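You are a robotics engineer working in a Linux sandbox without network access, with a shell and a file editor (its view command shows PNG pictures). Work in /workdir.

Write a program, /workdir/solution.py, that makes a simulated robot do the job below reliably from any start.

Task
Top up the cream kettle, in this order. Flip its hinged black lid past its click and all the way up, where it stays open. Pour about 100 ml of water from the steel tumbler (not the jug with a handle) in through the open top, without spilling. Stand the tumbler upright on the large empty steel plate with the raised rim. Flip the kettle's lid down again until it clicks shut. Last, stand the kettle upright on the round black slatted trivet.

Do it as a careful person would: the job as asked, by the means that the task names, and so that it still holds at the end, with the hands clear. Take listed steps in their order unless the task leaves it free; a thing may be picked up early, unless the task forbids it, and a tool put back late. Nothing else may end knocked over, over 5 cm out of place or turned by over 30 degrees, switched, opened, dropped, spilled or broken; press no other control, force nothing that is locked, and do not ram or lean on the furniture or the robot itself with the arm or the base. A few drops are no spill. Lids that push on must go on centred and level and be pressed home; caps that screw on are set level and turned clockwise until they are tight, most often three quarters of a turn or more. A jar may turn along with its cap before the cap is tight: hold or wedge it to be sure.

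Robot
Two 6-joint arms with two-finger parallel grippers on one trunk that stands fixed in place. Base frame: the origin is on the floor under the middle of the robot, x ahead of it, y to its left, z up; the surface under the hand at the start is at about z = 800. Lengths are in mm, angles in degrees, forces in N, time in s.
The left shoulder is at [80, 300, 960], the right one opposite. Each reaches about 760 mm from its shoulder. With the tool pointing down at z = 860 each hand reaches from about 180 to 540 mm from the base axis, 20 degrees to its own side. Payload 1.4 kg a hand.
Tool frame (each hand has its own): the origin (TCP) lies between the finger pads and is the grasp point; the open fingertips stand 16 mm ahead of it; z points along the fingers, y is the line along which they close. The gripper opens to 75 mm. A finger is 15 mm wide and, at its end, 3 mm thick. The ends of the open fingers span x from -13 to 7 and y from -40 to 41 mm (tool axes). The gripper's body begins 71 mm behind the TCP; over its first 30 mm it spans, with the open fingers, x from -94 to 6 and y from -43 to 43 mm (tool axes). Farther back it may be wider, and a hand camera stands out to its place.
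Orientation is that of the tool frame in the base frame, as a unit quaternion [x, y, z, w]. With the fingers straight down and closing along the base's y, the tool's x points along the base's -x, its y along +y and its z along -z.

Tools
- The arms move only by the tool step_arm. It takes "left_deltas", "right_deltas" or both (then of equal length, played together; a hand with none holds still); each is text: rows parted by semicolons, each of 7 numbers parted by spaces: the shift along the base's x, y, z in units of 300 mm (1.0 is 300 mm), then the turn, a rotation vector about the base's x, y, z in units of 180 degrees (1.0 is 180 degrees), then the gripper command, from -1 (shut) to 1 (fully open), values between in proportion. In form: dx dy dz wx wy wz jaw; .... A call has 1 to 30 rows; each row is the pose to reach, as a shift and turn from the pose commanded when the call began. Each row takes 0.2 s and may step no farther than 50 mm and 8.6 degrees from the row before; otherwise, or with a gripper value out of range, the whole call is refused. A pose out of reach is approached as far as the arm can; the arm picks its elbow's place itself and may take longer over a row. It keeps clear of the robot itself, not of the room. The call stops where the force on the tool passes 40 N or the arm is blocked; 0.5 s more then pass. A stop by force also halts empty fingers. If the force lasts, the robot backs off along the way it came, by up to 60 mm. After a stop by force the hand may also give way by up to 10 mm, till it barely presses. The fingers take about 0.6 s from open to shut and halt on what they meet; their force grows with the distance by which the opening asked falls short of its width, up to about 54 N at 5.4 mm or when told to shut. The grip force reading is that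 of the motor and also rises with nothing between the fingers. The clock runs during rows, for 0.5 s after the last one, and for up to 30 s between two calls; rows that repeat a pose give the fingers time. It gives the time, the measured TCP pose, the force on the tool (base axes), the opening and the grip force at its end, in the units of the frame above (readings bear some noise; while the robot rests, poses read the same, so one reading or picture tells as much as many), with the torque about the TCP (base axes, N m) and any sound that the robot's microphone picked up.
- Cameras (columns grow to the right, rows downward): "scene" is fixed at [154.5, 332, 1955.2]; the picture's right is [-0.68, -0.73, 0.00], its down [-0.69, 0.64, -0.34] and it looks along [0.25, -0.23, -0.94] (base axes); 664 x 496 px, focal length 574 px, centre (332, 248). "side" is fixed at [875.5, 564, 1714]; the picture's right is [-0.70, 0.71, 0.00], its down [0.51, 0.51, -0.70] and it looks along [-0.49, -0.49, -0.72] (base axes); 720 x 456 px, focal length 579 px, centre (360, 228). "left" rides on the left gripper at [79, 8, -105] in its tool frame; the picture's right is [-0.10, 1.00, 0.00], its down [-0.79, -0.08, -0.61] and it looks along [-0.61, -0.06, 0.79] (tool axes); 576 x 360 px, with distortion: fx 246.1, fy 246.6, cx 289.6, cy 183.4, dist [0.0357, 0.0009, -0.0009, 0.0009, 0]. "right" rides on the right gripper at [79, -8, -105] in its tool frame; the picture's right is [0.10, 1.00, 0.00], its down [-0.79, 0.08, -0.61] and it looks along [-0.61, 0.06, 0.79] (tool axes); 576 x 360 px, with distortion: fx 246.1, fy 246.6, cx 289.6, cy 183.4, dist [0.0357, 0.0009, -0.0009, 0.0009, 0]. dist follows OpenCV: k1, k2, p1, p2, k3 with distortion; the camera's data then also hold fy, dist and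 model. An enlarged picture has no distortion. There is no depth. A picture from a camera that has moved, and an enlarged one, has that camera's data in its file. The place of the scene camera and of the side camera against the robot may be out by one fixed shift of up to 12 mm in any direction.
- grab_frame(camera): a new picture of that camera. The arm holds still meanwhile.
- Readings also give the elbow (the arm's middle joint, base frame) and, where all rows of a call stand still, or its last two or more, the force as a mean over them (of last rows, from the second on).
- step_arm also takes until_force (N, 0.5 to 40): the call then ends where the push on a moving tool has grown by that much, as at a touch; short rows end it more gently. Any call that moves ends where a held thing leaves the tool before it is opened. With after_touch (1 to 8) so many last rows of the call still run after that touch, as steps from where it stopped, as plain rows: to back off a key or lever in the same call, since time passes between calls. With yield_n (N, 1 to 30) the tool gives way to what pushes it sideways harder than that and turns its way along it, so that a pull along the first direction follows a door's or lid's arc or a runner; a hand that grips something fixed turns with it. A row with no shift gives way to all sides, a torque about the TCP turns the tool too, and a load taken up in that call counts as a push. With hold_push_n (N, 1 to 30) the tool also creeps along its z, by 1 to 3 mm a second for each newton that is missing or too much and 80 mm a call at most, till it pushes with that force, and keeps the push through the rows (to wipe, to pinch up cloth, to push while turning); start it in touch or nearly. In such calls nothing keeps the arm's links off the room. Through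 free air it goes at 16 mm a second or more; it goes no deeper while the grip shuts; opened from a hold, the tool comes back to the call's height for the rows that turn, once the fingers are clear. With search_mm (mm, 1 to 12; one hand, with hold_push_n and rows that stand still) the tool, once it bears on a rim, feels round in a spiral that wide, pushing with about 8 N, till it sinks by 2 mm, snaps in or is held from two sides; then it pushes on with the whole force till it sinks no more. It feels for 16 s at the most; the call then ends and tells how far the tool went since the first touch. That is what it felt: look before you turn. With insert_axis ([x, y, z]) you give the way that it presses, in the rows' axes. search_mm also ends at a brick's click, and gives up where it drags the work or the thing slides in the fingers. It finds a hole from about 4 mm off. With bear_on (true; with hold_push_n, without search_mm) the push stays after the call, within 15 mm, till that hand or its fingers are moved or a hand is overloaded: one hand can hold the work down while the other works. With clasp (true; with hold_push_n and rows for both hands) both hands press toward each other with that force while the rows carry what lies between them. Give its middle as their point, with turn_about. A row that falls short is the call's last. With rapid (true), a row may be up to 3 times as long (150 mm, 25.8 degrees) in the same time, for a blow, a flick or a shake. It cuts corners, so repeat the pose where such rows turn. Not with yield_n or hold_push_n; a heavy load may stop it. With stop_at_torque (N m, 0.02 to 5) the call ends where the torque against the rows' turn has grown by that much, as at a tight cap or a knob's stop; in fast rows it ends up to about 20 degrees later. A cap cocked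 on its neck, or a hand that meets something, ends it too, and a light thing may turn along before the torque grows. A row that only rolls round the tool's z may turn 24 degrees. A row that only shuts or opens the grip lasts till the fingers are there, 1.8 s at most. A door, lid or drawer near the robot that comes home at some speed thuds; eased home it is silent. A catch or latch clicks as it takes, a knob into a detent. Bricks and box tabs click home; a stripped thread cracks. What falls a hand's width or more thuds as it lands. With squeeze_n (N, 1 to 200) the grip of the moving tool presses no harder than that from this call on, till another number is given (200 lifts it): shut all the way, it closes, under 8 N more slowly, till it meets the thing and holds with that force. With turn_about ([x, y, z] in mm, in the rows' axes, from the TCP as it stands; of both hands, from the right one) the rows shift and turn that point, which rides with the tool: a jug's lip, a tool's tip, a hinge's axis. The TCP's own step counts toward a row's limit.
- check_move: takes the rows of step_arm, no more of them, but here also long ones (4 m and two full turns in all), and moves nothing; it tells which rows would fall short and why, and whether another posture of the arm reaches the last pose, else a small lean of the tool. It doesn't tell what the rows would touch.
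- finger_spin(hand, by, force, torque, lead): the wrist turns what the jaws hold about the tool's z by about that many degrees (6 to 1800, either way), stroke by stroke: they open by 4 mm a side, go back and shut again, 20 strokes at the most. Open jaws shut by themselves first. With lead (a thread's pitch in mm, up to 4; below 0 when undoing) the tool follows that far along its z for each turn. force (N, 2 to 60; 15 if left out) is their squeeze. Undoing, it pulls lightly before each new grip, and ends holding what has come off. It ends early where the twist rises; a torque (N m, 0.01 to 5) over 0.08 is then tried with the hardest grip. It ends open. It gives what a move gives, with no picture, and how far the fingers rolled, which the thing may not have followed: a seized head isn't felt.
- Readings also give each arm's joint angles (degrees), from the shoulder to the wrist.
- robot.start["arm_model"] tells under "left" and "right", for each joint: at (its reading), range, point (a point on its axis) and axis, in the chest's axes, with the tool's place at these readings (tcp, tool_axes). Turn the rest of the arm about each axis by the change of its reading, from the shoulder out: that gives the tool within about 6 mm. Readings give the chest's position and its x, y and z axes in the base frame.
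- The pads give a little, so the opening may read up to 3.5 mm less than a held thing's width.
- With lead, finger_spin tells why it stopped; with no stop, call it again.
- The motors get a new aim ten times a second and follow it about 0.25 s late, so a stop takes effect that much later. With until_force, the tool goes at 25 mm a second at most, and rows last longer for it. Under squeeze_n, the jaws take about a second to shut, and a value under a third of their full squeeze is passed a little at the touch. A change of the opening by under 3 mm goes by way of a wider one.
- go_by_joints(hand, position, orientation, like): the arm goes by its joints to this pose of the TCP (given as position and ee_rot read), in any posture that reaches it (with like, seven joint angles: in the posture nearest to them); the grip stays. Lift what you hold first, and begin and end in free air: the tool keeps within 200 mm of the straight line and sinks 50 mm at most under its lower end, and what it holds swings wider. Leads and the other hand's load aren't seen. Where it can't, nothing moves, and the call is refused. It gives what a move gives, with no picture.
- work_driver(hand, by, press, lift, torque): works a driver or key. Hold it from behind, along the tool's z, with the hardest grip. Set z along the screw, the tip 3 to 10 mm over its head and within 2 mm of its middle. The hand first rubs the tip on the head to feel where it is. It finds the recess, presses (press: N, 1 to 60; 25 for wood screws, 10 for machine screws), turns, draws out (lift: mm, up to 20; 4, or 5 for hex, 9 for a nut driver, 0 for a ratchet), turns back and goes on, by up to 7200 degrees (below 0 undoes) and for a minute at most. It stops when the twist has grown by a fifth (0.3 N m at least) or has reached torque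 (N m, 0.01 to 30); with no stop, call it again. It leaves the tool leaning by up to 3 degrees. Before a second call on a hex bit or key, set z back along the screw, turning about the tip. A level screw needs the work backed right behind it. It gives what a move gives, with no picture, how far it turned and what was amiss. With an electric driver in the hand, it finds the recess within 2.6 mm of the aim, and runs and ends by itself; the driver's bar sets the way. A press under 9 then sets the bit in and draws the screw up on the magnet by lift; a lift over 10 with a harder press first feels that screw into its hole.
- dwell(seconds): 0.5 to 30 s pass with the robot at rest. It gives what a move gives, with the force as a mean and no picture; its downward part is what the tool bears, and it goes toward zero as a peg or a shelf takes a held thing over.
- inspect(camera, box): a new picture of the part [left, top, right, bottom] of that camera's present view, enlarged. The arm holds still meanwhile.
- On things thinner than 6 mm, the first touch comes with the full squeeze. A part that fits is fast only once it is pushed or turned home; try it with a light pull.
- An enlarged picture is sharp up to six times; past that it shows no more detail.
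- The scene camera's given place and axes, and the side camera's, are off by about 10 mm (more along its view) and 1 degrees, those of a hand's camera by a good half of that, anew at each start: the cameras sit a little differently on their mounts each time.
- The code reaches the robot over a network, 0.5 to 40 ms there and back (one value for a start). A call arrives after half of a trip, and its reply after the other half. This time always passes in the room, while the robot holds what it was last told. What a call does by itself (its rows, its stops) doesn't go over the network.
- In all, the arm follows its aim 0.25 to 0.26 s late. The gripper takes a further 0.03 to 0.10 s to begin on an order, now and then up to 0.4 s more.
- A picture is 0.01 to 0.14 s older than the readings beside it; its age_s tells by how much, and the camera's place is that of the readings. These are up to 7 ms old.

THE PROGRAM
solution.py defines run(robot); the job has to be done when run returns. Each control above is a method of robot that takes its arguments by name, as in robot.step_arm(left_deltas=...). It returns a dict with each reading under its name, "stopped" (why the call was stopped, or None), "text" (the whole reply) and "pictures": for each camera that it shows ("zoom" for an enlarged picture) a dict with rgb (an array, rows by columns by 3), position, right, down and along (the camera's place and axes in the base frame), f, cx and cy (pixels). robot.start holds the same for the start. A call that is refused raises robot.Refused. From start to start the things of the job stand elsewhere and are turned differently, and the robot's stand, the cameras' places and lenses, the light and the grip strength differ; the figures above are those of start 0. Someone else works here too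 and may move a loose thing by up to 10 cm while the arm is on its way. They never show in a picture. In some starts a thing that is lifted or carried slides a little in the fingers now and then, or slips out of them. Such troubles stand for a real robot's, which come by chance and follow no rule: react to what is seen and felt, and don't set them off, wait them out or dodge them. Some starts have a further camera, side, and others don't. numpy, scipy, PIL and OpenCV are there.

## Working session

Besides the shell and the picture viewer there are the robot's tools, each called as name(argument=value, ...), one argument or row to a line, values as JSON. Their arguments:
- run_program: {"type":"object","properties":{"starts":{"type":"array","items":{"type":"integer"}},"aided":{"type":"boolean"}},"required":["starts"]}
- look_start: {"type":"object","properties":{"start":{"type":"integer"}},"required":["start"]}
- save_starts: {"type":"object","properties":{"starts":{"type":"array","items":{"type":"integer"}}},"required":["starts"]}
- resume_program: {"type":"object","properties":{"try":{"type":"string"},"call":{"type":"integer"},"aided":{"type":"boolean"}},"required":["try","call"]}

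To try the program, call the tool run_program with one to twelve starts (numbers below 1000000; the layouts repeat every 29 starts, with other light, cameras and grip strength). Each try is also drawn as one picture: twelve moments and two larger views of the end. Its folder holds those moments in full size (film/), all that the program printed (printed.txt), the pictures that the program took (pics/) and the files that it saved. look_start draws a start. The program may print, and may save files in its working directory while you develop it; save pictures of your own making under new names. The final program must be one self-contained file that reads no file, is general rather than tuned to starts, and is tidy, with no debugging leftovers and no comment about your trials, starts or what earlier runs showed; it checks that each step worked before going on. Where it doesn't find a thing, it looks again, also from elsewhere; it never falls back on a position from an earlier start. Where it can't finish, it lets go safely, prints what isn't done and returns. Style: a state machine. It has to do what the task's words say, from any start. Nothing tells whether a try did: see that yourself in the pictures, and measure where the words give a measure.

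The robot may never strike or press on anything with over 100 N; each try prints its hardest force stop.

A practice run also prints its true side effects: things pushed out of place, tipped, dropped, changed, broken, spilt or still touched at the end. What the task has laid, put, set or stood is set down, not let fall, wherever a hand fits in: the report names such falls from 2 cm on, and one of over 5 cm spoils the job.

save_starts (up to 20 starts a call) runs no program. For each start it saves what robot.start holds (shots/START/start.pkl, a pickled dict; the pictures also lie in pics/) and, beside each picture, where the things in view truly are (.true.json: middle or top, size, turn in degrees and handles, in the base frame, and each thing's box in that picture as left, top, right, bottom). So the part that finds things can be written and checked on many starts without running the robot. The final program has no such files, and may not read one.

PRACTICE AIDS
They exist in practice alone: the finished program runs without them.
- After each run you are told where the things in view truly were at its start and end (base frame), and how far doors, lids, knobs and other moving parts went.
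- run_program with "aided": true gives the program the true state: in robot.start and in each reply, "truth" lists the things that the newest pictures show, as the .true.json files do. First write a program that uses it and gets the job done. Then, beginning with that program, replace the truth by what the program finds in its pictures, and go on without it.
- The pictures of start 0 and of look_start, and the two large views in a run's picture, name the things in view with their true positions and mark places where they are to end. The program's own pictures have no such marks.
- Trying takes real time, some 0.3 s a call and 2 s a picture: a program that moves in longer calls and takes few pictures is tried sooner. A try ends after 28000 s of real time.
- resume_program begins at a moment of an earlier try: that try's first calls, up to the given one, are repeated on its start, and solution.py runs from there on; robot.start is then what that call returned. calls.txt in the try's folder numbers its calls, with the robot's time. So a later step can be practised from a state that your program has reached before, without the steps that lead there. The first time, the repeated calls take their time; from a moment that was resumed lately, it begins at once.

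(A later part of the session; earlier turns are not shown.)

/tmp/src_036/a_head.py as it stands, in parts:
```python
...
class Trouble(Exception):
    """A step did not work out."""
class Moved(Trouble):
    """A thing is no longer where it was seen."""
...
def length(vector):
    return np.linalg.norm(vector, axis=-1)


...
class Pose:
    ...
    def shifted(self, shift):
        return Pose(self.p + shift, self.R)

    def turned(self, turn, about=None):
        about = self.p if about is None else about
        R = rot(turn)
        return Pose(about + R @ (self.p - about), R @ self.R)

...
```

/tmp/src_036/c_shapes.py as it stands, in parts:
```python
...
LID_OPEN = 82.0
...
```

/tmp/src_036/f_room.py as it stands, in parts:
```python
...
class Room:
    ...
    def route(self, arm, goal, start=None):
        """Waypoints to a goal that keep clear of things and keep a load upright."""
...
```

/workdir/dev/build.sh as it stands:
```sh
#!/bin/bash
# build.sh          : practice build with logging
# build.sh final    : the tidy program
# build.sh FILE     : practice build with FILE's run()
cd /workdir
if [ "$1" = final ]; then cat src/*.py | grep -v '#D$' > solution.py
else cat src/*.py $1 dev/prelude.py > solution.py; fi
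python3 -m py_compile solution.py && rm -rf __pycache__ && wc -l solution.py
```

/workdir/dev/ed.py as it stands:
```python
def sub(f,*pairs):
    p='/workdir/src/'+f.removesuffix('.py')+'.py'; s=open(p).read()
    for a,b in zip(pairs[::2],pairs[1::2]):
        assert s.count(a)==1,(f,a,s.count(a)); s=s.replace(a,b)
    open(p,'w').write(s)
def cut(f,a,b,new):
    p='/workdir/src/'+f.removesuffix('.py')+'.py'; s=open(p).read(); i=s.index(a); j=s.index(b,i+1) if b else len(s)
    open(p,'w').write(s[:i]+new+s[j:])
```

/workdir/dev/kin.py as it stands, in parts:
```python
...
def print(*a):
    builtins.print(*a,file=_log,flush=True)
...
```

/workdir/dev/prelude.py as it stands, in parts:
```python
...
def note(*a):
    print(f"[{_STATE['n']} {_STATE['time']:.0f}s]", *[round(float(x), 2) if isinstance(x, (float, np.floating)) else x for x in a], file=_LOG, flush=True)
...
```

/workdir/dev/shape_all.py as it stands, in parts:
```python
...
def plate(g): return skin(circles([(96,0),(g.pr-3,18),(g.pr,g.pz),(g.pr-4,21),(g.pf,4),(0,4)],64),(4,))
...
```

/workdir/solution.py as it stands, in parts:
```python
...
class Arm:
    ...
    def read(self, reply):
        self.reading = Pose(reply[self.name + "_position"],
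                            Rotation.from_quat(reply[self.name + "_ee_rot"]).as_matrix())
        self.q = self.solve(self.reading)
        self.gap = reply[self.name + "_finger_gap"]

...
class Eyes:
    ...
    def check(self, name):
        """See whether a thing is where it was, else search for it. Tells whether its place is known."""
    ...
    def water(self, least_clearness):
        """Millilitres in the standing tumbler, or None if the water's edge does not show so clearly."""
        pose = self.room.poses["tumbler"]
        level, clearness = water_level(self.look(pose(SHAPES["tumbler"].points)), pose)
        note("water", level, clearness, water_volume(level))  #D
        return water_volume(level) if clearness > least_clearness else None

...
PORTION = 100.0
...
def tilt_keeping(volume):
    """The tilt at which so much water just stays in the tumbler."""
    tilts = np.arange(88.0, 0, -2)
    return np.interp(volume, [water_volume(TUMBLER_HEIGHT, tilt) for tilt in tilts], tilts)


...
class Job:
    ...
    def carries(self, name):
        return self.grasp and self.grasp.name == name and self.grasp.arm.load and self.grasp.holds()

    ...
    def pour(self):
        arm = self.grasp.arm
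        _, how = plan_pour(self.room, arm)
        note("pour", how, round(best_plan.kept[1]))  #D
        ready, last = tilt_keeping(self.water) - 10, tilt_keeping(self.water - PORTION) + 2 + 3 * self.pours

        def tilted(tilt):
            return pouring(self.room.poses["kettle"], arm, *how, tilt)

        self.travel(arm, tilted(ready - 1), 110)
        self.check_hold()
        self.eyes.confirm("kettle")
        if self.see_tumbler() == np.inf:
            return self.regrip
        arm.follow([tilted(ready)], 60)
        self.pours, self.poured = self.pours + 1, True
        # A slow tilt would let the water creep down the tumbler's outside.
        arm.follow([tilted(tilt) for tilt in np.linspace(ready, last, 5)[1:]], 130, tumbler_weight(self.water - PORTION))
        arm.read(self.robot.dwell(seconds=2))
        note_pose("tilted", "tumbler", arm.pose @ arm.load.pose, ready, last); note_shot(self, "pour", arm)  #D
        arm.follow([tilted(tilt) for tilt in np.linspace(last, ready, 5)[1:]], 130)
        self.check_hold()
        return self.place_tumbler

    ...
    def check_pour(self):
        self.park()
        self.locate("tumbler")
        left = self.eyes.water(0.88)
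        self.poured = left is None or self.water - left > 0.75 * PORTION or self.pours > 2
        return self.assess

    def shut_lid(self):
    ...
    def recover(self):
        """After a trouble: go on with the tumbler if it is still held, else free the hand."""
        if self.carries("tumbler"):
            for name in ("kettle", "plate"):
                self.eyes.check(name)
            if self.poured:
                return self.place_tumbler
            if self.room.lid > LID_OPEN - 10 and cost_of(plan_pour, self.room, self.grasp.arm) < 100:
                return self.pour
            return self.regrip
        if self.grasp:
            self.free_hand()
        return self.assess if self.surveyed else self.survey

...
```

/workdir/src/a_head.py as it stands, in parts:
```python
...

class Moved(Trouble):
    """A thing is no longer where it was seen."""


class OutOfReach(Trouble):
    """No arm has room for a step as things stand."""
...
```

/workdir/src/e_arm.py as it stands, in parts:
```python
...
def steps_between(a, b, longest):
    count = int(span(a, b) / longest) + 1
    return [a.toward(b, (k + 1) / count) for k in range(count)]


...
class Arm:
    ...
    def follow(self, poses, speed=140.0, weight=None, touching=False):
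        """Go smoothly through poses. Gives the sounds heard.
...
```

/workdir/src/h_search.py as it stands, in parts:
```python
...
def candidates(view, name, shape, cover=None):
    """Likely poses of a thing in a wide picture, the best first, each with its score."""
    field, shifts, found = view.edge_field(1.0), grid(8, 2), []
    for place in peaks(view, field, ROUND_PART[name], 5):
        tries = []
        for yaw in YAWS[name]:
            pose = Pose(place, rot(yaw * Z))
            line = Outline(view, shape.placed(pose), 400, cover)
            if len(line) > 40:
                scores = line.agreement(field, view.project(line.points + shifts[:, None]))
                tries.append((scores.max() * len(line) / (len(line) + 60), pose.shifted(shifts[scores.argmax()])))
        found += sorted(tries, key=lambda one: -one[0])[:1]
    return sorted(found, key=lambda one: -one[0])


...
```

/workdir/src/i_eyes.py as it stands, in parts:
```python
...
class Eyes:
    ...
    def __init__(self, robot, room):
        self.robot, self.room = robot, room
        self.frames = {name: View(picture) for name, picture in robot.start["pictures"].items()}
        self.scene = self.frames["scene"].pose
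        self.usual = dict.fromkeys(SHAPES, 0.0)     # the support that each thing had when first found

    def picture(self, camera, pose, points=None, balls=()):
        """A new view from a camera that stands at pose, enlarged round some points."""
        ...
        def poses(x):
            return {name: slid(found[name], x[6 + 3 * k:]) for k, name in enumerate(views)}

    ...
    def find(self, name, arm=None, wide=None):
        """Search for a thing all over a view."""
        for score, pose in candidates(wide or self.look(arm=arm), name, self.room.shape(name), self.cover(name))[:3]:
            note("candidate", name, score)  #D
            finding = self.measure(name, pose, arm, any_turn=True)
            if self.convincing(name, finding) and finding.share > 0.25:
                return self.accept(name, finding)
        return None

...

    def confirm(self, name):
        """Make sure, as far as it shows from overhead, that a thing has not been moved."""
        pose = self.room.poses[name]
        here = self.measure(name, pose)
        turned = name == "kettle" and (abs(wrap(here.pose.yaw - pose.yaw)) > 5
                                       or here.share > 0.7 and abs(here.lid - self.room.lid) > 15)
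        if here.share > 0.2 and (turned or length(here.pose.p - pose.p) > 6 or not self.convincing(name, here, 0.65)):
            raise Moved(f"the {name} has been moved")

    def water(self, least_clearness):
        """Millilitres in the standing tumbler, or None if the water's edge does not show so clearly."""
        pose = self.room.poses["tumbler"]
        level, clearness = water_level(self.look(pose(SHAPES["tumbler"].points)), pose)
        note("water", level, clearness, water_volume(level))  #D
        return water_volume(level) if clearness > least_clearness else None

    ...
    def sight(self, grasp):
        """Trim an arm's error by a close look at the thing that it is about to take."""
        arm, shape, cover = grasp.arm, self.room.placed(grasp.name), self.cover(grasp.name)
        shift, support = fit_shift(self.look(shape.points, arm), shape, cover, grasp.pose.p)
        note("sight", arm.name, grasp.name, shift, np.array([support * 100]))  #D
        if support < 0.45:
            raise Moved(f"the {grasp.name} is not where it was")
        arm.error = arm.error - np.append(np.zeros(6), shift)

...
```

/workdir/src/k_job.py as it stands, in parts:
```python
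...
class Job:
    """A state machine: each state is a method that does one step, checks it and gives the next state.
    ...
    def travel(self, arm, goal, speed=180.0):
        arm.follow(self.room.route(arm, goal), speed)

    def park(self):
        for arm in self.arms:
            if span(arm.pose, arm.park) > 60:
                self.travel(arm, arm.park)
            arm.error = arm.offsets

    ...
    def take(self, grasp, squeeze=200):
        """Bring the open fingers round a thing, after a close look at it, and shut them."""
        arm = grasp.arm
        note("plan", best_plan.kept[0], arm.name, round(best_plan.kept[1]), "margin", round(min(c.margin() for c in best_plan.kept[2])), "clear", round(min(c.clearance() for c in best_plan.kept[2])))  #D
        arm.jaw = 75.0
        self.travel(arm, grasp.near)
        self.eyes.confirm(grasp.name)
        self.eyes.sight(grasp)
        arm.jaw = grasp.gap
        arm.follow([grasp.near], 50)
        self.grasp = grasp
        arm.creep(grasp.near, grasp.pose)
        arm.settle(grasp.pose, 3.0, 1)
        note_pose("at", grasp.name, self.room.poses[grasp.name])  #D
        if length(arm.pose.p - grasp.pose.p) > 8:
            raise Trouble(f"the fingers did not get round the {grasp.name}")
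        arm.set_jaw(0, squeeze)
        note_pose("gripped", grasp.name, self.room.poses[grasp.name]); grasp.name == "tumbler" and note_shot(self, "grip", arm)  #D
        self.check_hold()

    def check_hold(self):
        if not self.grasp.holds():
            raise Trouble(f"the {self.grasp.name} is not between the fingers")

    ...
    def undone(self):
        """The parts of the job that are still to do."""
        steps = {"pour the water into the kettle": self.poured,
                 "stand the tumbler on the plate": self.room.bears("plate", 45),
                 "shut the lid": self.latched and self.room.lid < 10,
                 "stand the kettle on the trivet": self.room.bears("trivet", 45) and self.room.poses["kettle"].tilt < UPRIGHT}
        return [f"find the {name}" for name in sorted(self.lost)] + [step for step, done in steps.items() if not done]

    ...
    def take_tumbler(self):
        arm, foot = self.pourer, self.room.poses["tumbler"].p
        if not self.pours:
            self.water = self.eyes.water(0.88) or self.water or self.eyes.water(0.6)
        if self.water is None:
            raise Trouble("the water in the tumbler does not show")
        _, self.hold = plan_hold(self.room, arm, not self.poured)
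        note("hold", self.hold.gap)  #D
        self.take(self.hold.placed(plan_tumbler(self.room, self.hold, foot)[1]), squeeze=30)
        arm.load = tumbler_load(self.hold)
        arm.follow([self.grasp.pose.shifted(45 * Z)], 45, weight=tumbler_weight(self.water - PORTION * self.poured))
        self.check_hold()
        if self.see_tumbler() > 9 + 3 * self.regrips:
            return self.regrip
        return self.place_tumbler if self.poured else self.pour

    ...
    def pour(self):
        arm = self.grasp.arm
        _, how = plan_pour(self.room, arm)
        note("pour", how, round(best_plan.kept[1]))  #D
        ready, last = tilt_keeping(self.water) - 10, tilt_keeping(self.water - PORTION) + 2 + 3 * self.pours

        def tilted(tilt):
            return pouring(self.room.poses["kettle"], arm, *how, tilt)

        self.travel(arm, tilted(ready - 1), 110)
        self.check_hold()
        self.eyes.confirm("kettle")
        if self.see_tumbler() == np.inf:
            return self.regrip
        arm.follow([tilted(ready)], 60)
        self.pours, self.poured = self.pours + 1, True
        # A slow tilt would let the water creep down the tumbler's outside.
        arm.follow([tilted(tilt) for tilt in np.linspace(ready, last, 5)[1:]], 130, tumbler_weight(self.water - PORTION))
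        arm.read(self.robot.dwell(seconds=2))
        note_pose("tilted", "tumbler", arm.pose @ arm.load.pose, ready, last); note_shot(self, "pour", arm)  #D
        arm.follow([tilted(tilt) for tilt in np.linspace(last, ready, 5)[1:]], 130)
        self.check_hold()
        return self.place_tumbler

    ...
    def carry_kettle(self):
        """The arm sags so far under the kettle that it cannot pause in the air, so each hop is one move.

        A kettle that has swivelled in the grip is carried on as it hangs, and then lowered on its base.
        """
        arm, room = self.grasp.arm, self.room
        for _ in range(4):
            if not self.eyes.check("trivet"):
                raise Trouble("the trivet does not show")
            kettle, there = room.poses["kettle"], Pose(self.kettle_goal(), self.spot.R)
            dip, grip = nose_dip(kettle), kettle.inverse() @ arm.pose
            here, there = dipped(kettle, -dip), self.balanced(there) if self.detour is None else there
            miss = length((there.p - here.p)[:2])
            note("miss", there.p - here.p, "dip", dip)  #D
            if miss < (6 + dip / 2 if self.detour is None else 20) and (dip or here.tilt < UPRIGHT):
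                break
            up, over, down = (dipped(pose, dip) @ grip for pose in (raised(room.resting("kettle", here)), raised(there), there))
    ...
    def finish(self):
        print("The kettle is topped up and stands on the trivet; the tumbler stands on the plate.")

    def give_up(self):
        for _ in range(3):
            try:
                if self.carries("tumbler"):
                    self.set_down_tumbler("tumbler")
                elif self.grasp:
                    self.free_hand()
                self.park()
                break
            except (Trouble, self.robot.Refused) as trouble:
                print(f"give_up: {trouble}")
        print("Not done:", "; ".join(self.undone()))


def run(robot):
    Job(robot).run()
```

```bash
cd /workdir/dev && cat > /tmp/e6.py <<'EOF'
from ed import *
sub('k_job','''tilt_keeping(self.water - PORTION) + 2 + 3 * self.pours''','''tilt_keeping(self.water - PORTION) + 3 + 3 * self.pours''',
'''        """After a trouble: go on with the tumbler if it is still held, else free the hand."""
        if self.carries("tumbler"):
            for name in ("kettle", "plate"):
                self.eyes.check(name)
''','''        """After a trouble: see where things are, then go on with the tumbler if it is still held, else free the hand."""
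        for name in list(self.room.poses):
            if not self.carries(name):
                self.eyes.check(name)
        if self.carries("tumbler"):
''','''        left = self.eyes.water(0.88)
''','''        left = self.eyes.water(0.88)
        if left is not None:
            print(f"About {self.water - left:.0f} ml have been poured.")
''')
EOF
./py /tmp/e6.py; ./build.sh final; cd ..; python3 -m pyflakes solution.py 2>&1 | head; cat > dev/unused.py <<'EOF'
import ast,re
s=open('/workdir/solution.py').read(); t=ast.parse(s); names=set()
for n in ast.walk(t):
    if isinstance(n,(ast.FunctionDef,ast.ClassDef)): names.add(n.name)
    if isinstance(n,ast.Name) and isinstance(n.ctx,ast.Store): names.add(n.id)
    if isinstance(n,ast.Attribute) and isinstance(n.ctx,ast.Store): names.add(n.attr)
    if isinstance(n,ast.alias): names.add(n.asname or n.name)
    if isinstance(n,ast.arg): names.add(n.arg)
print('once:',[n for n in names if len(re.findall(r'\b'+n+r'\b',s))<2])
for f in ast.walk(t):
    if isinstance(f,ast.FunctionDef):
        st={n.id for n in ast.walk(f) if isinstance(n,ast.Name) and isinstance(n.ctx,ast.Store)}|{a.arg for a in f.args.args}
        ld={n.id for n in ast.walk(f) if isinstance(n,ast.Name) and isinstance(n.ctx,ast.Load)}
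        if st-ld-{'_','self'}: print(f.name,st-ld-{'_','self'})
print('note' in s, max(map(len,s.split('\n'))), sum(len(l)>120 for l in s.split('\n')), len(re.findall(r'\n{4,}',s)))
EOF
python3 dev/unused.py; cat src/b_mesh.py src/d_vision.py
```

```text
1983 solution.py
python3.13: No module named pyflakes
once: ['__add__', '__call__', '__len__', '__matmul__']
find {'score'}
False 128 13 0
# ---------------------------------------------------------------- meshes

@dataclass
class Mesh:
    """Quads, and for each edge its two ends, its two quads and whether it always shows."""
    points: np.ndarray
    quads: np.ndarray
    ends: np.ndarray
    sides: np.ndarray
    marked: np.ndarray

    def __add__(self, other):
        n, f = len(self.points), len(self.quads)
        return Mesh(np.vstack([self.points, other.points]), np.vstack([self.quads, other.quads + n]),
                    np.vstack([self.ends, other.ends + n]), np.vstack([self.sides, other.sides + f]),
                    np.concatenate([self.marked, other.marked]))

    def placed(self, pose):
        return replace(self, points=pose(self.points))


def joined(meshes):
    meshes = list(meshes)
    return sum(meshes[1:], meshes[0]) if meshes else None


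def skin(rings, marks=(), ribs=False):
    """The surface through closed rings of points; marked rings (and ribs) are visible creases."""
    n, m = rings.shape[:2]
    point = np.arange(n * m).reshape(n, m)
    beside = np.roll(point, -1, 1)
    quad = point[:-1]
    padded = np.vstack([quad[:1], quad, quad[-1:]])

    def table(*columns):
        return np.stack(columns, -1).reshape(-1, len(columns))

    return Mesh(rings.reshape(-1, 3).astype(float), table(point[:-1], beside[:-1], beside[1:], point[1:]),
                np.vstack([table(point, beside), table(point[:-1], point[1:])]),
                np.vstack([table(padded[:-1], padded[1:]), table(quad, np.roll(quad, 1, 1))]),
                np.concatenate([np.repeat(np.isin(np.arange(n), marks), m), np.full(quad.size, ribs)]))


def circles(profile, count=48):
    """Level rings from (radius, height) pairs."""
    r, z = np.array(profile, float).T[:, :, None]
    a = np.arange(count) * 2 * np.pi / count
    return np.stack([r * np.cos(a), r * np.sin(a), z + 0 * a], -1)


def tube(path, radius):
    """Rings round a path of (x, z) pairs in the plane y = 0."""
    path = np.insert(np.array(path, float), 1, 0.0, 1)
    across = np.cross(unit(np.gradient(path, axis=0)), Y)
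    a = np.arange(16)[:, None] * np.pi / 8
    return path[:, None] + radius * (np.cos(a) * across[:, None] + np.sin(a) * Y)


def rounded(path):
    """A path with its corners cut smooth."""
    path = np.array(path, float)
    for _ in range(2):
        cuts = np.stack([0.75 * path[:-1] + 0.25 * path[1:], 0.25 * path[:-1] + 0.75 * path[1:]], 1)
        path = np.vstack([path[:1], cuts.reshape(-1, 2)[1:-1], path[-1:]])
    return path


def prism(outline, low, high):
    """An upright block on a convex outline of (x, y) pairs."""
    outline = np.array(outline, float)
    middle = 0 * outline + outline.mean(0)
    levels = ((middle, low), (outline, low), (outline, high), (middle, high))
    return skin(np.array([np.insert(xy, 2, z, 1) for xy, z in levels]), (1, 2))


def box(low, high):
    return prism([(low[0], low[1]), (high[0], low[1]), (high[0], high[1]), (low[0], high[1])], low[2], high[2])


def cloud(mesh, spacing):
    """Points spread over a mesh, about so far apart."""
    patches = []
    for a, b, c, d in mesh.points[mesh.quads]:
        u = np.linspace(0, 1, int(2 * max(length(b - a), length(c - d)) / spacing) + 2)[:, None]
        v = np.linspace(0, 1, int(2 * max(length(d - a), length(c - b)) / spacing) + 2)[:, None, None]
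        patches.append(((1 - v) * (a + u * (b - a)) + v * (d + u * (c - d))).reshape(-1, 3))
    points = np.vstack(patches)
    return points[np.unique(np.round(points / spacing), axis=0, return_index=True)[1]]


# ---------------------------------------------------------------- outlines in pictures

class View:
    """A picture, the pose of its camera, and balls (x, y, z, radius) that may hide things in it."""

    def __init__(self, picture, balls=()):
        axes = np.array([picture["right"], picture["down"], picture["along"]], float).T
        self.pose = Pose(picture["position"], Rotation.from_matrix(axes).as_matrix())
        self.f = np.array([picture["f"], picture.get("fy", picture["f"])], float)
        self.centre = np.array([picture["cx"], picture["cy"]], float) - 0.5
        self.balls = np.reshape(balls, (-1, 4))
        self.rgb = np.ascontiguousarray(picture["rgb"], np.uint8)
        if "dist" in picture:
            lens = np.array([[self.f[0], 0, self.centre[0]], [0, self.f[1], self.centre[1]], [0, 0, 1]])
            self.rgb = cv2.undistort(self.rgb, lens, np.array(picture["dist"], float))
        self.size = np.array(self.rgb.shape[1::-1])
        self.tone = cv2.GaussianBlur(np.sqrt(self.rgb.astype(np.float32) + 4), (0, 0), 0.8)
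        self.slope = np.dstack([cv2.Sobel(self.tone, -1, 1, 0, scale=0.125),
                                cv2.Sobel(self.tone, -1, 0, 1, scale=0.125)])
        self.grain = 0.06 + 2.5 * float(np.median(np.abs(self.slope[::4, ::4])))

    def from_pose(self, pose):
        other = copy.copy(self)
        other.pose = pose
        return other

    def unhidden(self):
        other = copy.copy(self)
        other.balls = self.balls[:0]
        return other

    def depth(self, points):
        return (points - self.pose.p) @ self.pose.R[:, 2]

    def scale(self, point):
        """Pixels to the millimetre at a point."""
        return self.f[0] / np.maximum(self.depth(point), 30.0)

    def project(self, points):
        local = (points - self.pose.p) @ self.pose.R
        return local[..., :2] / np.maximum(local[..., 2:], 5.0) * self.f + self.centre

    def shows(self, points, border=4):
        uv = self.project(points)
        return np.all((uv > border) & (uv < self.size - 1 - border), -1) & (self.depth(points) > 20)

    def edge_field(self, blur):
        """Edge strength times cos and sin of twice the edge's direction: clutter averages to zero."""
        gx, gy = self.slope[..., :3], self.slope[..., 3:]
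        power = (gx * gx + gy * gy).mean(2, keepdims=True)
        field = np.dstack([(gx * gx - gy * gy).mean(2), (2 * gx * gy).mean(2)]) / (power + self.grain ** 2)
        return cv2.GaussianBlur(field, (0, 0), blur)


def sample(image, uv):
    """Values of an image at a two-dimensional array of pixel places; zero outside it."""
    return cv2.remap(image, np.clip(uv, -99, 9999).astype(np.float32), None, cv2.INTER_LINEAR)


def behind_balls(points, eye, balls):
    """Which points a ball hides from the eye."""
    rays, far = unit(points - eye), length(points - eye)
    centres = balls[:, :3] - eye
    along = rays @ centres.T
    crossed = length(centres) ** 2 - along ** 2 < balls[:, 3] ** 2
    return np.any(crossed & (along > balls[:, 3]) & (along < far[:, None] + balls[:, 3]), 1)


def cross2(a, b):
    return a[..., 0] * b[..., 1] - a[..., 1] * b[..., 0]


class Outline:
    """Evenly spread points on the visible silhouettes and creases of a mesh."""

    def __init__(self, view, mesh, count=400, cover=None, border=4):
        whole = mesh if cover is None else mesh + cover
        uv, depth = view.project(whole.points), view.depth(whole.points)
        corner = uv[whole.quads]
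        front = cross2(corner[:, 2] - corner[:, 0], corner[:, 3] - corner[:, 1]) < 0
        ends = mesh.ends[mesh.marked | (front[mesh.sides[:, 0]] != front[mesh.sides[:, 1]])]
        ends = ends[depth[ends].min(1) > 20]
        spans = length(np.diff(np.clip(uv[ends], -view.size, 2 * view.size), axis=1)[:, 0])
        total = np.concatenate([[0.0], np.cumsum(spans)])
        places = (np.arange(count if total[-1] > 0 else 0) + 0.5) * total[-1] / count
        edge = np.searchsorted(total, places) - 1
        self.ends, self.share = ends[edge], ((places - total[edge]) / spans[edge])[:, None]
        self.points = self.on(mesh)
        self.uv = view.project(self.points)
        self.tangent = unit(uv[self.ends[:, 1]] - uv[self.ends[:, 0]])
        self.keep(view.shows(self.points, border) & ~behind_balls(self.points, view.pose.p, view.balls))
        self.keep(~self._covered(view, self.points, whole.quads, uv, depth))

    def __len__(self):
        return len(self.ends)

    @property
    def normal(self):
        return self.tangent[:, ::-1] * (1, -1)

    def keep(self, chosen):
        self.ends, self.share, self.points = self.ends[chosen], self.share[chosen], self.points[chosen]
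        self.uv, self.tangent = self.uv[chosen], self.tangent[chosen]

    def on(self, mesh):
        """The same points on another placement of the mesh."""
        return (1 - self.share) * mesh.points[self.ends[:, 0]] + self.share * mesh.points[self.ends[:, 1]]

    @staticmethod
    def _covered(view, points, quads, uv, depth):
        faces = np.vstack([quads[:, :3], quads[:, (0, 2, 3)]])
        faces = faces[depth[faces].min(1) > 5]
        low, high, at = uv[faces].min(1), uv[faces].max(1), view.project(points)
        i, j = np.nonzero((at[:, :1] >= low[:, 0]) & (at[:, :1] <= high[:, 0])
                          & (at[:, 1:] >= low[:, 1]) & (at[:, 1:] <= high[:, 1]))
        spokes = uv[faces[j]] - at[i, None]
        areas = cross2(np.roll(spokes, -1, 1), np.roll(spokes, -2, 1))
        inside = np.all(areas > 0, 1) | np.all(areas < 0, 1)
        i, j, areas = i[inside], j[inside], areas[inside]
        surface = areas.sum(1) / (areas / depth[faces[j]]).sum(1)
        return np.isin(np.arange(len(points)), i[surface < view.depth(points)[i] - 1.5])

    def agreement(self, field, uv):
        """Mean edge support for each set of pixel places of these points."""
        nx, ny = self.normal.T
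        wanted = np.stack([nx * nx - ny * ny, 2 * nx * ny], -1).astype(np.float32)
        return np.einsum("cpk,pk->c", sample(field, uv), wanted) / len(self)

    def match(self, view, reach):
        """For each point the offset in pixels to the likeliest edge across it, and its strength."""
        steps = np.arange(-int(2 * reach) - 2, int(2 * reach) + 3)
        line = self.uv[:, None] + steps[:, None] * self.normal[:, None]
        slope = np.mean([sample(view.slope, line + k * self.tangent[:, None]) for k in (-1.5, 0, 1.5)], 0)
        slope = slope.reshape(len(self), len(steps), 2, 3)
        across = np.sqrt((np.einsum("psdc,pd->psc", slope, self.normal) ** 2).mean(2))
        along = np.sqrt((np.einsum("psdc,pd->psc", slope, self.tangent) ** 2).mean(2))
        before, here, after = across[:, :-2], across[:, 1:-1], across[:, 2:]
        clean = np.maximum(here - 1.5 * along[:, 1:-1], 0) * ((here >= before) & (here > after))
        strength = clean ** 2 / (clean ** 2 + view.grain ** 2)
        merit = strength * clean ** 0.3 * np.exp(-0.5 * (steps[1:-1] / reach) ** 2)
        best = np.arange(len(self)), merit.argmax(1)
        nudge = 0.5 * (after - before)[best] / np.maximum((2 * here - before - after)[best], 1e-6)
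        return steps[1:-1][best[1]] + np.clip(nudge, -0.5, 0.5), strength[best]


def fit(scene, start, spread, reaches, prior=None, count=400):
    """Fit parameters so that outlines lie on edges.

    scene(parameters) lists (view, mesh, cover) triples; prior and spread tell what is known
    beforehand; reaches are the search widths of the rounds, in mm. Gives the parameters and for
    each triple the share of its outline that lies on an edge.
    """
    x, spread = np.array(start, float), np.array(spread, float)
    prior = x.copy() if prior is None else np.array(prior, float)
    for reach in reaches:
        terms = scene(x)
        nudged = [scene(x + 0.01 * step) for step in np.eye(len(x))]
        rows, misses, trust, widths, owner = [], [], [], [], []
        for k, (view, mesh, cover) in enumerate(terms):
            line = Outline(view, mesh, count, cover)
            if len(line) < 8:
                continue
            width = max(reach * float(np.median(view.scale(line.points))), 1.2)
            miss, strength = line.match(view, width)
            moved = np.array([n[k][0].project(line.on(n[k][1])) - line.uv for n in nudged])
            rows.append((moved * line.normal).sum(2).T / 0.01)
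            misses.append(miss)
            trust.append(strength)
            widths.append(np.full(len(line), width))
            owner.append(np.full(len(line), k))
        if not rows:
            return x, np.zeros(len(terms))
        rows, misses, trust, widths, owner = map(np.concatenate, (rows, misses, trust, widths, owner))
        step = np.zeros(len(x))
        for slack in (1.0, 0.7, 0.5, 0.4, 0.3, 0.3):
            weight = trust / (1 + ((misses - rows @ step) / (slack * widths)) ** 2) / widths ** 2
            step = np.linalg.solve((rows.T * weight) @ rows + np.diag(spread ** -2.0),
                                   rows.T @ (weight * misses) + (prior - x) / spread ** 2)
        x = x + step
    hits = trust * (np.abs(misses - rows @ step) < widths)
    return x, np.array([hits[owner == k].sum() / max((owner == k).sum(), 1) for k in range(len(terms))])


def best_shift(terms, half):
    """The shift of some meshes, up to so many mm each way, that best lays them on the edges."""
    step = half / 10
    shifts = np.array(list(product(np.arange(-10, 11) * step, repeat=3)))
    scores = -0.02 * length(shifts) / half
    for view, mesh, cover in terms:
        line = Outline(view, mesh, 300, cover)
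        if len(line) > 20:
            field = view.edge_field(max(0.5 * step * float(np.median(view.scale(line.points))), 1.0))
            scores += line.agreement(field, view.project(line.points + shifts[:, None]))
    return shifts[scores.argmax()]


def search(view, mesh, cover, about, spread):
    """The shift and the turn about a point that best lay a mesh on the edges: the best tries breed ever nearer ones."""
    line, dice, best = Outline(view, mesh, 1000, cover), np.random.default_rng(0), np.zeros((1, 6))
    for share in 0.7 ** np.arange(8 if len(line) > 20 else 0):
        tries = dice.choice(best, 1500) + share * dice.normal(size=(1500, 6)) * spread
        points = (line.points - about) @ rot(-tries[:, 3:]) + about + tries[:, None, :3]
        scores = line.agreement(view.edge_field(max(2.5 * share * view.scale(about), 0.9)), view.project(points))
        best = tries[np.argsort(-scores)[:40]]
    return best[0]


def aim_error(view, mesh, cover, pixels):
    """The turn of a camera that best slides an outline onto the edges in its picture."""
    line = Outline(view, mesh, 500, cover)
    if len(line) < 20:
        return np.zeros(3)
    shifts = grid(pixels, pixels / 24)[:, :2]
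    best = shifts[line.agreement(view.edge_field(max(pixels / 24, 1.0)), line.uv + shifts[:, None]).argmax()]
    seen, expected = (unit(view.pose.R @ np.append((line.uv.mean(0) + shift - view.centre) / view.f, 1))
                      for shift in (best, 0))
    return np.degrees(np.cross(seen, expected))
```

```bash
cd /workdir/dev && cat > /tmp/e7.py <<'EOF'
from ed import *
sub('i_eyes','''    def confirm(self, name):''','''    def doubt(self, name, camera):
        """Take a thing for moved, unless this camera has missed it in the same place before and it was there."""
        pose, earlier = self.room.poses[name], self.doubts.get((name, camera))
        self.doubts[name, camera] = pose
        if earlier is None or length(pose.p - earlier.p) > 5:
            raise Trouble(f"the {name} is not seen where it was")

    def confirm(self, name):''','''            raise Moved(f"the {name} has been moved")''','''            self.doubt(name, "scene")''',
'''            raise Moved(f"the {grasp.name} is not where it was")
        arm.error = arm.error - np.append(np.zeros(6), shift)''','''            self.doubt(grasp.name, arm.name)
        else:
            arm.error = arm.error - np.append(np.zeros(6), shift)''',
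'''when first found
''','''when first found
        self.doubts = {}                            # where a camera has last missed a thing
''','''        for score, pose in candidates(''','''        for pose in candidates(''','''            note("candidate", name, score)  #D
''','')
sub('h_search','''the best first, each with its score."""''','''the best first."""''','''    return sorted(found, key=lambda one: -one[0])
''','''    return [pose for _, pose in sorted(found, key=lambda one: -one[0])]
''')
sub('a_head','''class Moved(Trouble):
    """A thing is no longer where it was seen."""


''','')
sub('k_job','''    def park(self):''','''    def approach(self, arm, goal, name, speed=180.0):
        """Travel to a pose by a thing, and see shortly before and on arrival that the thing is still there."""
        corners = [arm.pose, *self.room.route(arm, goal)]
        way = [pose for a, b in zip(corners, corners[1:]) for pose in steps_between(a, b, 15)]
        halt = next(k for k, pose in enumerate(way) if length(pose.p - goal.p) < 70)
        for part in (way[:halt], way[halt:]):
            if part:
                arm.follow(part, speed)
                self.eyes.confirm(name)

    def park(self):''','''        self.travel(arm, grasp.near)
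        self.eyes.confirm(grasp.name)
''','''        self.approach(arm, grasp.near, grasp.name)
''','''        self.travel(arm, tilted(ready - 1), 110)
        self.check_hold()
        self.eyes.confirm("kettle")
''','''        self.approach(arm, tilted(ready - 1), "kettle", 110)
        self.check_hold()
''','''                raise Trouble("the trivet does not show")''','''                self.eyes.doubt("trivet", "scene")''',
'''        print("The kettle is topped up and stands on the trivet; the tumbler stands on the plate.")
''','''        if self.undone():
            print("Not done:", "; ".join(self.undone()))
        else:
            print("The kettle is topped up and stands on the trivet; the tumbler stands on the plate.")
''','''        print("Not done:", "; ".join(self.undone()))


def run''','''        self.finish()


def run''','''self.eyes.water(0.88) or self.water or self.eyes.water(0.6)''','''self.eyes.water() or self.water or self.eyes.water(0.6)''','''left = self.eyes.water(0.88)''','''left = self.eyes.water()''')
sub('i_eyes','def water(self, least_clearness):','def water(self, least_clearness=0.88):')
EOF
./py /tmp/e7.py; grep -n Moved ../src/*; cat > x_moved.py <<'EOF'

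def run(robot):
    job = Job(robot); done = set()
    def fool(state, name, shift, turn=0):
        real = getattr(Job, state)
        def f(s):
            if state not in done:
                done.add(state); s.room.poses[name] = s.room.poses[name].shifted(np.array(shift, float)).turned(turn * Z)
                note("FOOLED", name)
            return real(s)
        f.__name__ = state
        setattr(Job, state, f)
    fool("open_lid", "kettle", (-30, 35, 0), 5)
    fool("take_tumbler", "tumbler", (-25, 30, 0))
    fool("pour", "kettle", (-30, 30, 0))
    fool("place_tumbler", "plate", (40, -50, 0))
    fool("shut_lid", "kettle", (-15, 10, 0))
    fool("take_kettle", "trivet", (50, 30, 0))
    job.run()
EOF
./build.sh dev/x_moved.py
```

```text
2108 solution.py
```

run_program(
  starts=[110,99],
  aided=true,
)

```text
start 110: the program ran to its end; ended at 445 s after 236 calls; force stops 0; side effects: none; picture: runs/044_start110/film.png
truly, at the start (base frame, mm): kettle lid middle [467.0, 0.0, 999.0], turned to -0.0 degrees (shut 0.0, open 82.0); steel tumbler middle [561.0, 188.0, 848.0], turned 34.0 degrees; kettle middle [494.0, 7.0, 898.0], turned 14.0 degrees; rimmed steel plate middle [500.0, 373.0, 811.0], turned 179.0 degrees; trivet middle [519.0, -261.0, 809.0], turned 2.0 degrees; kettle switch middle [542.0, -81.0, 822.0], turned to -0.0 degrees (shut 0.0, open 14.0); kitchen scale tare button middle [679.0, -320.0, 819.0], slid to -0.0 (shut 0.0, open 2.0); spoon middle [682.0, 295.0, 809.0], turned -88.0 degrees; noodle saucepan middle [749.0, 382.0, 846.0], turned -87.0 degrees; kitchen scale middle [765.0, -265.0, 809.0], turned -90.0 degrees; school tiffin box lid middle [735.0, 125.0, 852.0], turned -90.0 degrees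; school tiffin box middle [735.0, 125.0, 828.0], turned -90.0 degrees; fork middle [798.0, 265.0, 811.0], turned -90.0 degrees; checked dish cloth middle [764.0, -57.0, 802.0], its own corners [[660.0, 45.0, 804.0], [662.0, -161.0, 801.0], [869.0, -157.0, 801.0], [865.0, 45.0, 801.0]], 100% lying open
truly, at the end (base frame, mm): kettle lid middle [516.0, -255.0, 1017.0], turned to -0.0 degrees (shut 0.0, open 82.0); steel tumbler middle [497.0, 374.0, 852.0], turned 53.0 degrees; kettle middle [529.0, -280.0, 916.0], turned -63.0 degrees; rimmed steel plate middle [500.0, 373.0, 811.0], turned 179.0 degrees; trivet middle [519.0, -261.0, 809.0], turned 2.0 degrees; kettle switch middle [454.0, -346.0, 840.0], turned to 0.0 degrees (shut 0.0, open 14.0)
truly, parts that move: kettle lid turns from 0 (shut) to 82 (open) degrees: -0 at the start, -0 to 82 on the way, -0 at the end; kettle switch turns from 0 (shut) to 14 (open) degrees: -0 at the start, -0 to -0 on the way, 0 at the end; kitchen scale tare button slides from 0 (shut) to 2 (open) mm: -0 at the start, -0 to -0 on the way, -0 at the end; blender speed dial turns from 0 (shut) to 120 (open) degrees: 0 at the start, 0 to 0 on the way, 0 at the end; blender drive turns from 0 (shut) to 180 (open) degrees: 0 at the start, 0 to 0 on the way, 0 at the end
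open_lid: the kettle is not seen where it was
take_tumbler: the water in the tumbler does not show
place_tumbler: the plate is not seen where it was
About 105 ml have been poured.
shut_lid: the kettle is not seen where it was
The kettle is topped up and stands on the trivet; the tumbler stands on the plate.

start 99: the program ran to its end; ended at 516 s after 258 calls; force stops 0; side effects: none; picture: runs/044_start99/film.png
truly, at the start (base frame, mm): kettle lid middle [490.0, -80.0, 999.0], turned to -0.0 degrees (shut 0.0, open 82.0); steel tumbler middle [472.0, 135.0, 848.0], turned -89.0 degrees; kettle middle [468.0, -63.0, 898.0], turned 142.0 degrees; rimmed steel plate middle [446.0, 310.0, 811.0], turned 2.0 degrees; trivet middle [489.0, -340.0, 809.0], turned 87.0 degrees; kitchen scale tare button middle [629.0, -370.0, 819.0], slid to -0.0 (shut 0.0, open 2.0); spoon middle [632.0, 245.0, 809.0], turned -88.0 degrees; kettle switch middle [509.0, 28.0, 822.0], turned to -0.0 degrees (shut 0.0, open 14.0); noodle saucepan middle [699.0, 332.0, 846.0], turned -87.0 degrees; kitchen scale middle [715.0, -315.0, 809.0], turned -90.0 degrees; school tiffin box lid middle [685.0, 75.0, 852.0], turned -90.0 degrees; school tiffin box middle [685.0, 75.0, 828.0], turned -90.0 degrees; fork middle [748.0, 215.0, 811.0], turned -90.0 degrees; checked dish cloth middle [714.0, -107.0, 802.0], its own corners [[610.0, -5.0, 804.0], [612.0, -211.0, 801.0], [819.0, -207.0, 801.0], [815.0, -5.0, 801.0]], 100% lying open; masala cup middle [805.0, 275.0, 811.0], turned -90.0 degrees; batter pot middle [700.0, 610.0, 846.0], turned -90.0 degrees
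truly, at the end (base frame, mm): kettle lid middle [484.0, -316.0, 1017.0], turned to -0.0 degrees (shut 0.0, open 82.0); steel tumbler middle [447.0, 309.0, 852.0], turned -74.0 degrees; kettle middle [490.0, -343.0, 916.0], turned -75.0 degrees; rimmed steel plate middle [446.0, 310.0, 811.0], turned 2.0 degrees; trivet middle [489.0, -340.0, 809.0], turned 87.0 degrees; kettle switch middle [403.0, -392.0, 840.0], turned to 0.0 degrees (shut 0.0, open 14.0)
truly, parts that move: kettle lid turns from 0 (shut) to 82 (open) degrees: -0 at the start, -0 to 82 on the way, -0 at the end; kitchen scale tare button slides from 0 (shut) to 2 (open) mm: -0 at the start, -0 to -0 on the way, -0 at the end; kettle switch turns from 0 (shut) to 14 (open) degrees: -0 at the start, -0 to -0 on the way, 0 at the end; blender speed dial turns from 0 (shut) to 120 (open) degrees: 0 at the start, 0 to 0 on the way, 0 at the end; blender drive turns from 0 (shut) to 180 (open) degrees: 0 at the start, 0 to 0 on the way, 0 at the end; left grocery cupboard door turns from 0 (shut) to 108 (open) degrees: 0 at the start, 0 to 0 on the way, 0 at the end
open_lid: the kettle is not seen where it was
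take_tumbler: the water in the tumbler does not show
pour: the kettle is not seen where it was
place_tumbler: the plate is not seen where it was
About 108 ml have been poured.
shut_lid: the kettle is not seen where it was
The kettle is topped up and stands on the trivet; the tumbler stands on the plate.
```

```bash
cd /workdir; dev/lg 044 "FOOLED|TROUBLE|miss|hop|righted|=====" 130 | grep -v "= assess" | cut -d']' -f2- | tr '\n' '|' | sed 's/===== //g' | fold -w 4000
```

```text
## 044_start110| survey| calibrate| turn_kettle| open_lid| FOOLED kettle| TROUBLE the kettle is not seen where it was| recover| open_lid| take_tumbler| FOOLED tumbler| TROUBLE the water in the tumbler does not show| recover| take_tumbler| pour| FOOLED kettle| place_tumbler| FOOLED plate| TROUBLE the plate is not seen where it was| recover| place_tumbler| check_pour| shut_lid| FOOLED kettle| TROUBLE the kettle is not seen where it was| recover| shut_lid| turn_kettle| take_kettle| FOOLED trivet| carry_kettle| miss [ 55.9 -244.4 18. ] dip 0.0| hop kettle [ 510. -252.8 820.3 -62.8 1.2] gap 24.1 TRUE [ 514.4 -253.4 818. -63. 0. -0. ]| miss [ 2.1 -2.9 0. ] dip 0.0| finish|## 044_start99| survey| calibrate| turn_kettle| turn_kettle| open_lid| FOOLED kettle| TROUBLE the kettle is not seen where it was| recover| open_lid| take_tumbler| FOOLED tumbler| TROUBLE the water in the tumbler does not show| recover| take_tumbler| pour| FOOLED kettle| TROUBLE the kettle is not seen where it was| recover| pour| place_tumbler| FOOLED plate| TROUBLE the plate is not seen where it was| recover| place_tumbler| check_pour| shut_lid| FOOLED kettle| TROUBLE the kettle is not seen where it was| recover| shut_lid| turn_kettle| take_kettle| FOOLED trivet| carry_kettle| miss [ -1.7 -225. 18. ] dip 0.0| hop kettle [ 478.7 -311.7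 819.9 -74.3 0.7] gap 24.3 TRUE [ 482.8 -313.8 818. -75. 0. -0. ]| miss [-0.8 -0.9 0. ] dip 0.0| finish|
```

```bash
cd /workdir && for d in runs/044* runs/042*; do awk '/===== pour/{f=1} /===== place/{f=0} f' $d/log.txt | grep -E "measure" | sed -E 's/ +/ /g' | cut -c1-130 | sed "s/^/${d:5} /"; done; dev/lg 044_start110 "measure kettle" 120 | head -6;  for d in runs/042*; do awk '/===== place_t/{f=1} /===== check/{f=0} f' $d/log.txt | grep -E "measure" | sed -E 's/ +/ /g' | cut -c1-130 | sed "s/^/${d:5} /"; done
```

```text
044_start110 [117 266s] measure kettle [466.1 -3.1 800. -68.6 0. ] lid 82.0 sup 0.83 share 0.97 TRUE [466.5 -3.9 800. -68. 0. 82. ]
044_start110 [119 270s] measure kettle [465.7 -3.4 800. -68.3 0. ] lid 82.0 sup 0.78 share 0.64 TRUE [466.5 -3.9 800. -68. 0. 82. ]
044_start99 [132 322s] measure kettle [459.8 -30.7 800. -87.6 0. ] lid 82.0 sup 0.13 share 1.0 TRUE [490.9 -76.6 800. -91. 0. 81.9]
044_start99 [133 322s] measure kettle [458.6 -30.7 800. -89.4 0. ] lid 82.0 sup 0.14 share 1.0 TRUE [490.9 -76.6 800. -91. 0. 81.9]
044_start99 [135 322s] measure kettle [491. -75.6 800. -90.7 0. ] lid 82.0 sup 0.75 share 1.0 TRUE [490.9 -76.6 800. -91. 0. 81.9]
044_start99 [136 322s] measure plate [445.7 309.8 800. 0.4 0. ] lid 82.0 sup 0.81 share 0.48 TRUE [446. 310. 800. 2. 0.]
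044_start99 [137 322s] measure trivet [ 489.7 -340.1 800. 86.9 0. ] lid 82.0 sup 0.94 share 1.0 TRUE [ 489. -340. 800. 87. 0.]
044_start99 [139 334s] measure kettle [490.9 -75.6 800. -90.7 0. ] lid 82.0 sup 0.73 share 1.0 TRUE [490.9 -76.6 800. -91. 0. 81.9]
044_start99 [141 338s] measure kettle [491. -75.7 800. -90.7 0. ] lid 82.0 sup 0.77 share 0.98 TRUE [490.9 -76.6 800. -91. 0. 81.9]
042_start107 [122 321s] measure kettle [ 569.5 -145.7 800. -86.9 0. ] lid 82.0 sup 0.83 share 0.8 TRUE [ 569.2 -147.4 800. -87. 0. 82. ]
042_start110 [86 218s] measure kettle [466.8 -1.3 800. -66.8 0. ] lid 82.0 sup 0.78 share 0.68 TRUE [467.3 -1. 800. -67. 0. 82. ]
042_start114 [153 374s] measure kettle [ 520.5 -95.5 800. -101. 0. ] lid 82.0 sup 0.77 share 0.58 TRUE [ 520. -97. 800. -101. 0. 82.]
042_start88 [148 356s] measure kettle [539.3 -85.6 800. -88.4 0. ] lid 82.0 sup 0.78 share 0.97 TRUE [538.8 -82.7 800. -88. 0. 81.9]
042_start89 [86 215s] measure kettle [467.2 -48.5 800. -87.6 0. ] lid 82.0 sup 0.81 share 0.83 TRUE [466.2 -49.4 800. -87. 0. 82. ]
042_start92 [129 321s] measure kettle [ 508.3 -99.6 800. -104.4 0. ] lid 82.0 sup 0.8 share 0.61 TRUE [ 508. -99.8 800. -104. 0. 82. ]
042_start95 [106 278s] measure kettle [508.2 -92.7 800. -98.9 0. ] lid 82.0 sup 0.76 share 0.95 TRUE [508.9 -93.2 800. -99. 0. 81.9]
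042_start97 [167 399s] measure kettle [532.8 -48.3 800. -97.2 0. ] lid 82.0 sup 0.74 share 0.49 TRUE [531.7 -48.8 800. -97. 0. 82. ]
## 044_start110
[12 14s] measure kettle [464. -1.5 800. 14.9 0. ] lid 0.0 sup 0.84 share 1.0 TRUE [464.7 -0.9 800. 14. 0. -0. ]
[23 40s] measure kettle [464.1 -1.4 800. 14.9 0. ] lid 0.0 sup 0.84 share 1.0 TRUE [464.7 -0.9 800. 14. 0. -0. ]
[31 59s] measure kettle [464. -1.4 800. 14.8 0. ] lid 0.0 sup 0.85 share 1.0 TRUE [464.7 -0.9 800. 14. 0. -0. ]
[32 59s] measure kettle [464.1 -1.4 800. 14.9 0. ] lid 0.0 sup 0.85 share 1.0 TRUE [464.7 -0.9 800. 14. 0. -0. ]
[37 96s] measure kettle [464.1 -1.5 800. 14.9 0. ] lid 0.0 sup 0.85 share 1.0 TRUE [464.7 -0.9 800. 14. 0. -0. ]
042_start107 [130 335s] measure plate [581.6 257.8 800. -1.5 0. ] lid 82.0 sup 0.9 share 0.78 TRUE [582. 258. 800. -79. 0.]
042_start110 [94 233s] measure plate [500.6 373. 800. 1.3 0. ] lid 82.0 sup 0.91 share 0.71 TRUE [500. 373. 800. 179. 0.]
042_start114 [161 389s] measure plate [565.4 338.7 800. -0. 0. ] lid 82.0 sup 0.91 share 0.67 TRUE [565. 338. 800. -87. 0.]
042_start88 [156 371s] measure plate [542.2 329.7 800. 1.1 0. ] lid 82.0 sup 0.92 share 0.79 TRUE [543. 335. 800. 174. 0.]
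042_start89 [94 229s] measure plate [447. 374.6 800. -1.4 0. ] lid 82.0 sup 0.92 share 0.71 TRUE [446. 374. 800. 106. 0.]
042_start92 [137 336s] measure plate [499.2 310.9 800. 1.5 0. ] lid 82.0 sup 0.94 share 0.7 TRUE [499. 311. 800. 7. 0.]
042_start95 [114 294s] measure plate [467.4 320.5 800. 0.9 0. ] lid 82.0 sup 0.87 share 0.8 TRUE [467. 322. 800. 0. 0.]
042_start97 [175 413s] measure plate [569.7 346.5 800. 0.5 0. ] lid 82.0 sup 0.87 share 0.67 TRUE [569. 346. 800. -93. 0.]
```

```bash
cd /workdir/dev && cat > /tmp/e8.py <<'EOF'
from ed import *
sub('i_eyes','''        """Take a thing for moved, unless this camera has missed it in the same place before and it was there."""''',
'''        """Take a thing for moved, unless this camera missed it before and it was then found in the same place."""''',
'''if earlier is None or length(''','''if earlier in (None, pose) or length(''')
sub('k_job','''        for name in list(self.room.poses):
            if not self.carries(name):
                self.eyes.check(name)
        if self.carries("tumbler"):
            if self.poured:
                return self.place_tumbler
            if self.room.lid > LID_OPEN - 10 and''','''        seen = all([self.carries(name) or self.eyes.check(name) for name in list(self.room.poses)])
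        if self.carries("tumbler"):
            if seen and self.poured:
                return self.place_tumbler
            if seen and self.room.lid > LID_OPEN - 10 and''','''"""After a trouble: see where things are, then go on with the tumbler if it is still held, else free the hand."""''',
'''"""After a trouble: see where things are, then go on with a tumbler that is still held, or free the hand."""''')
EOF
./py /tmp/e8.py; ./build.sh; cp -r ../src /tmp/src_045
```

```text
2087 solution.py
```

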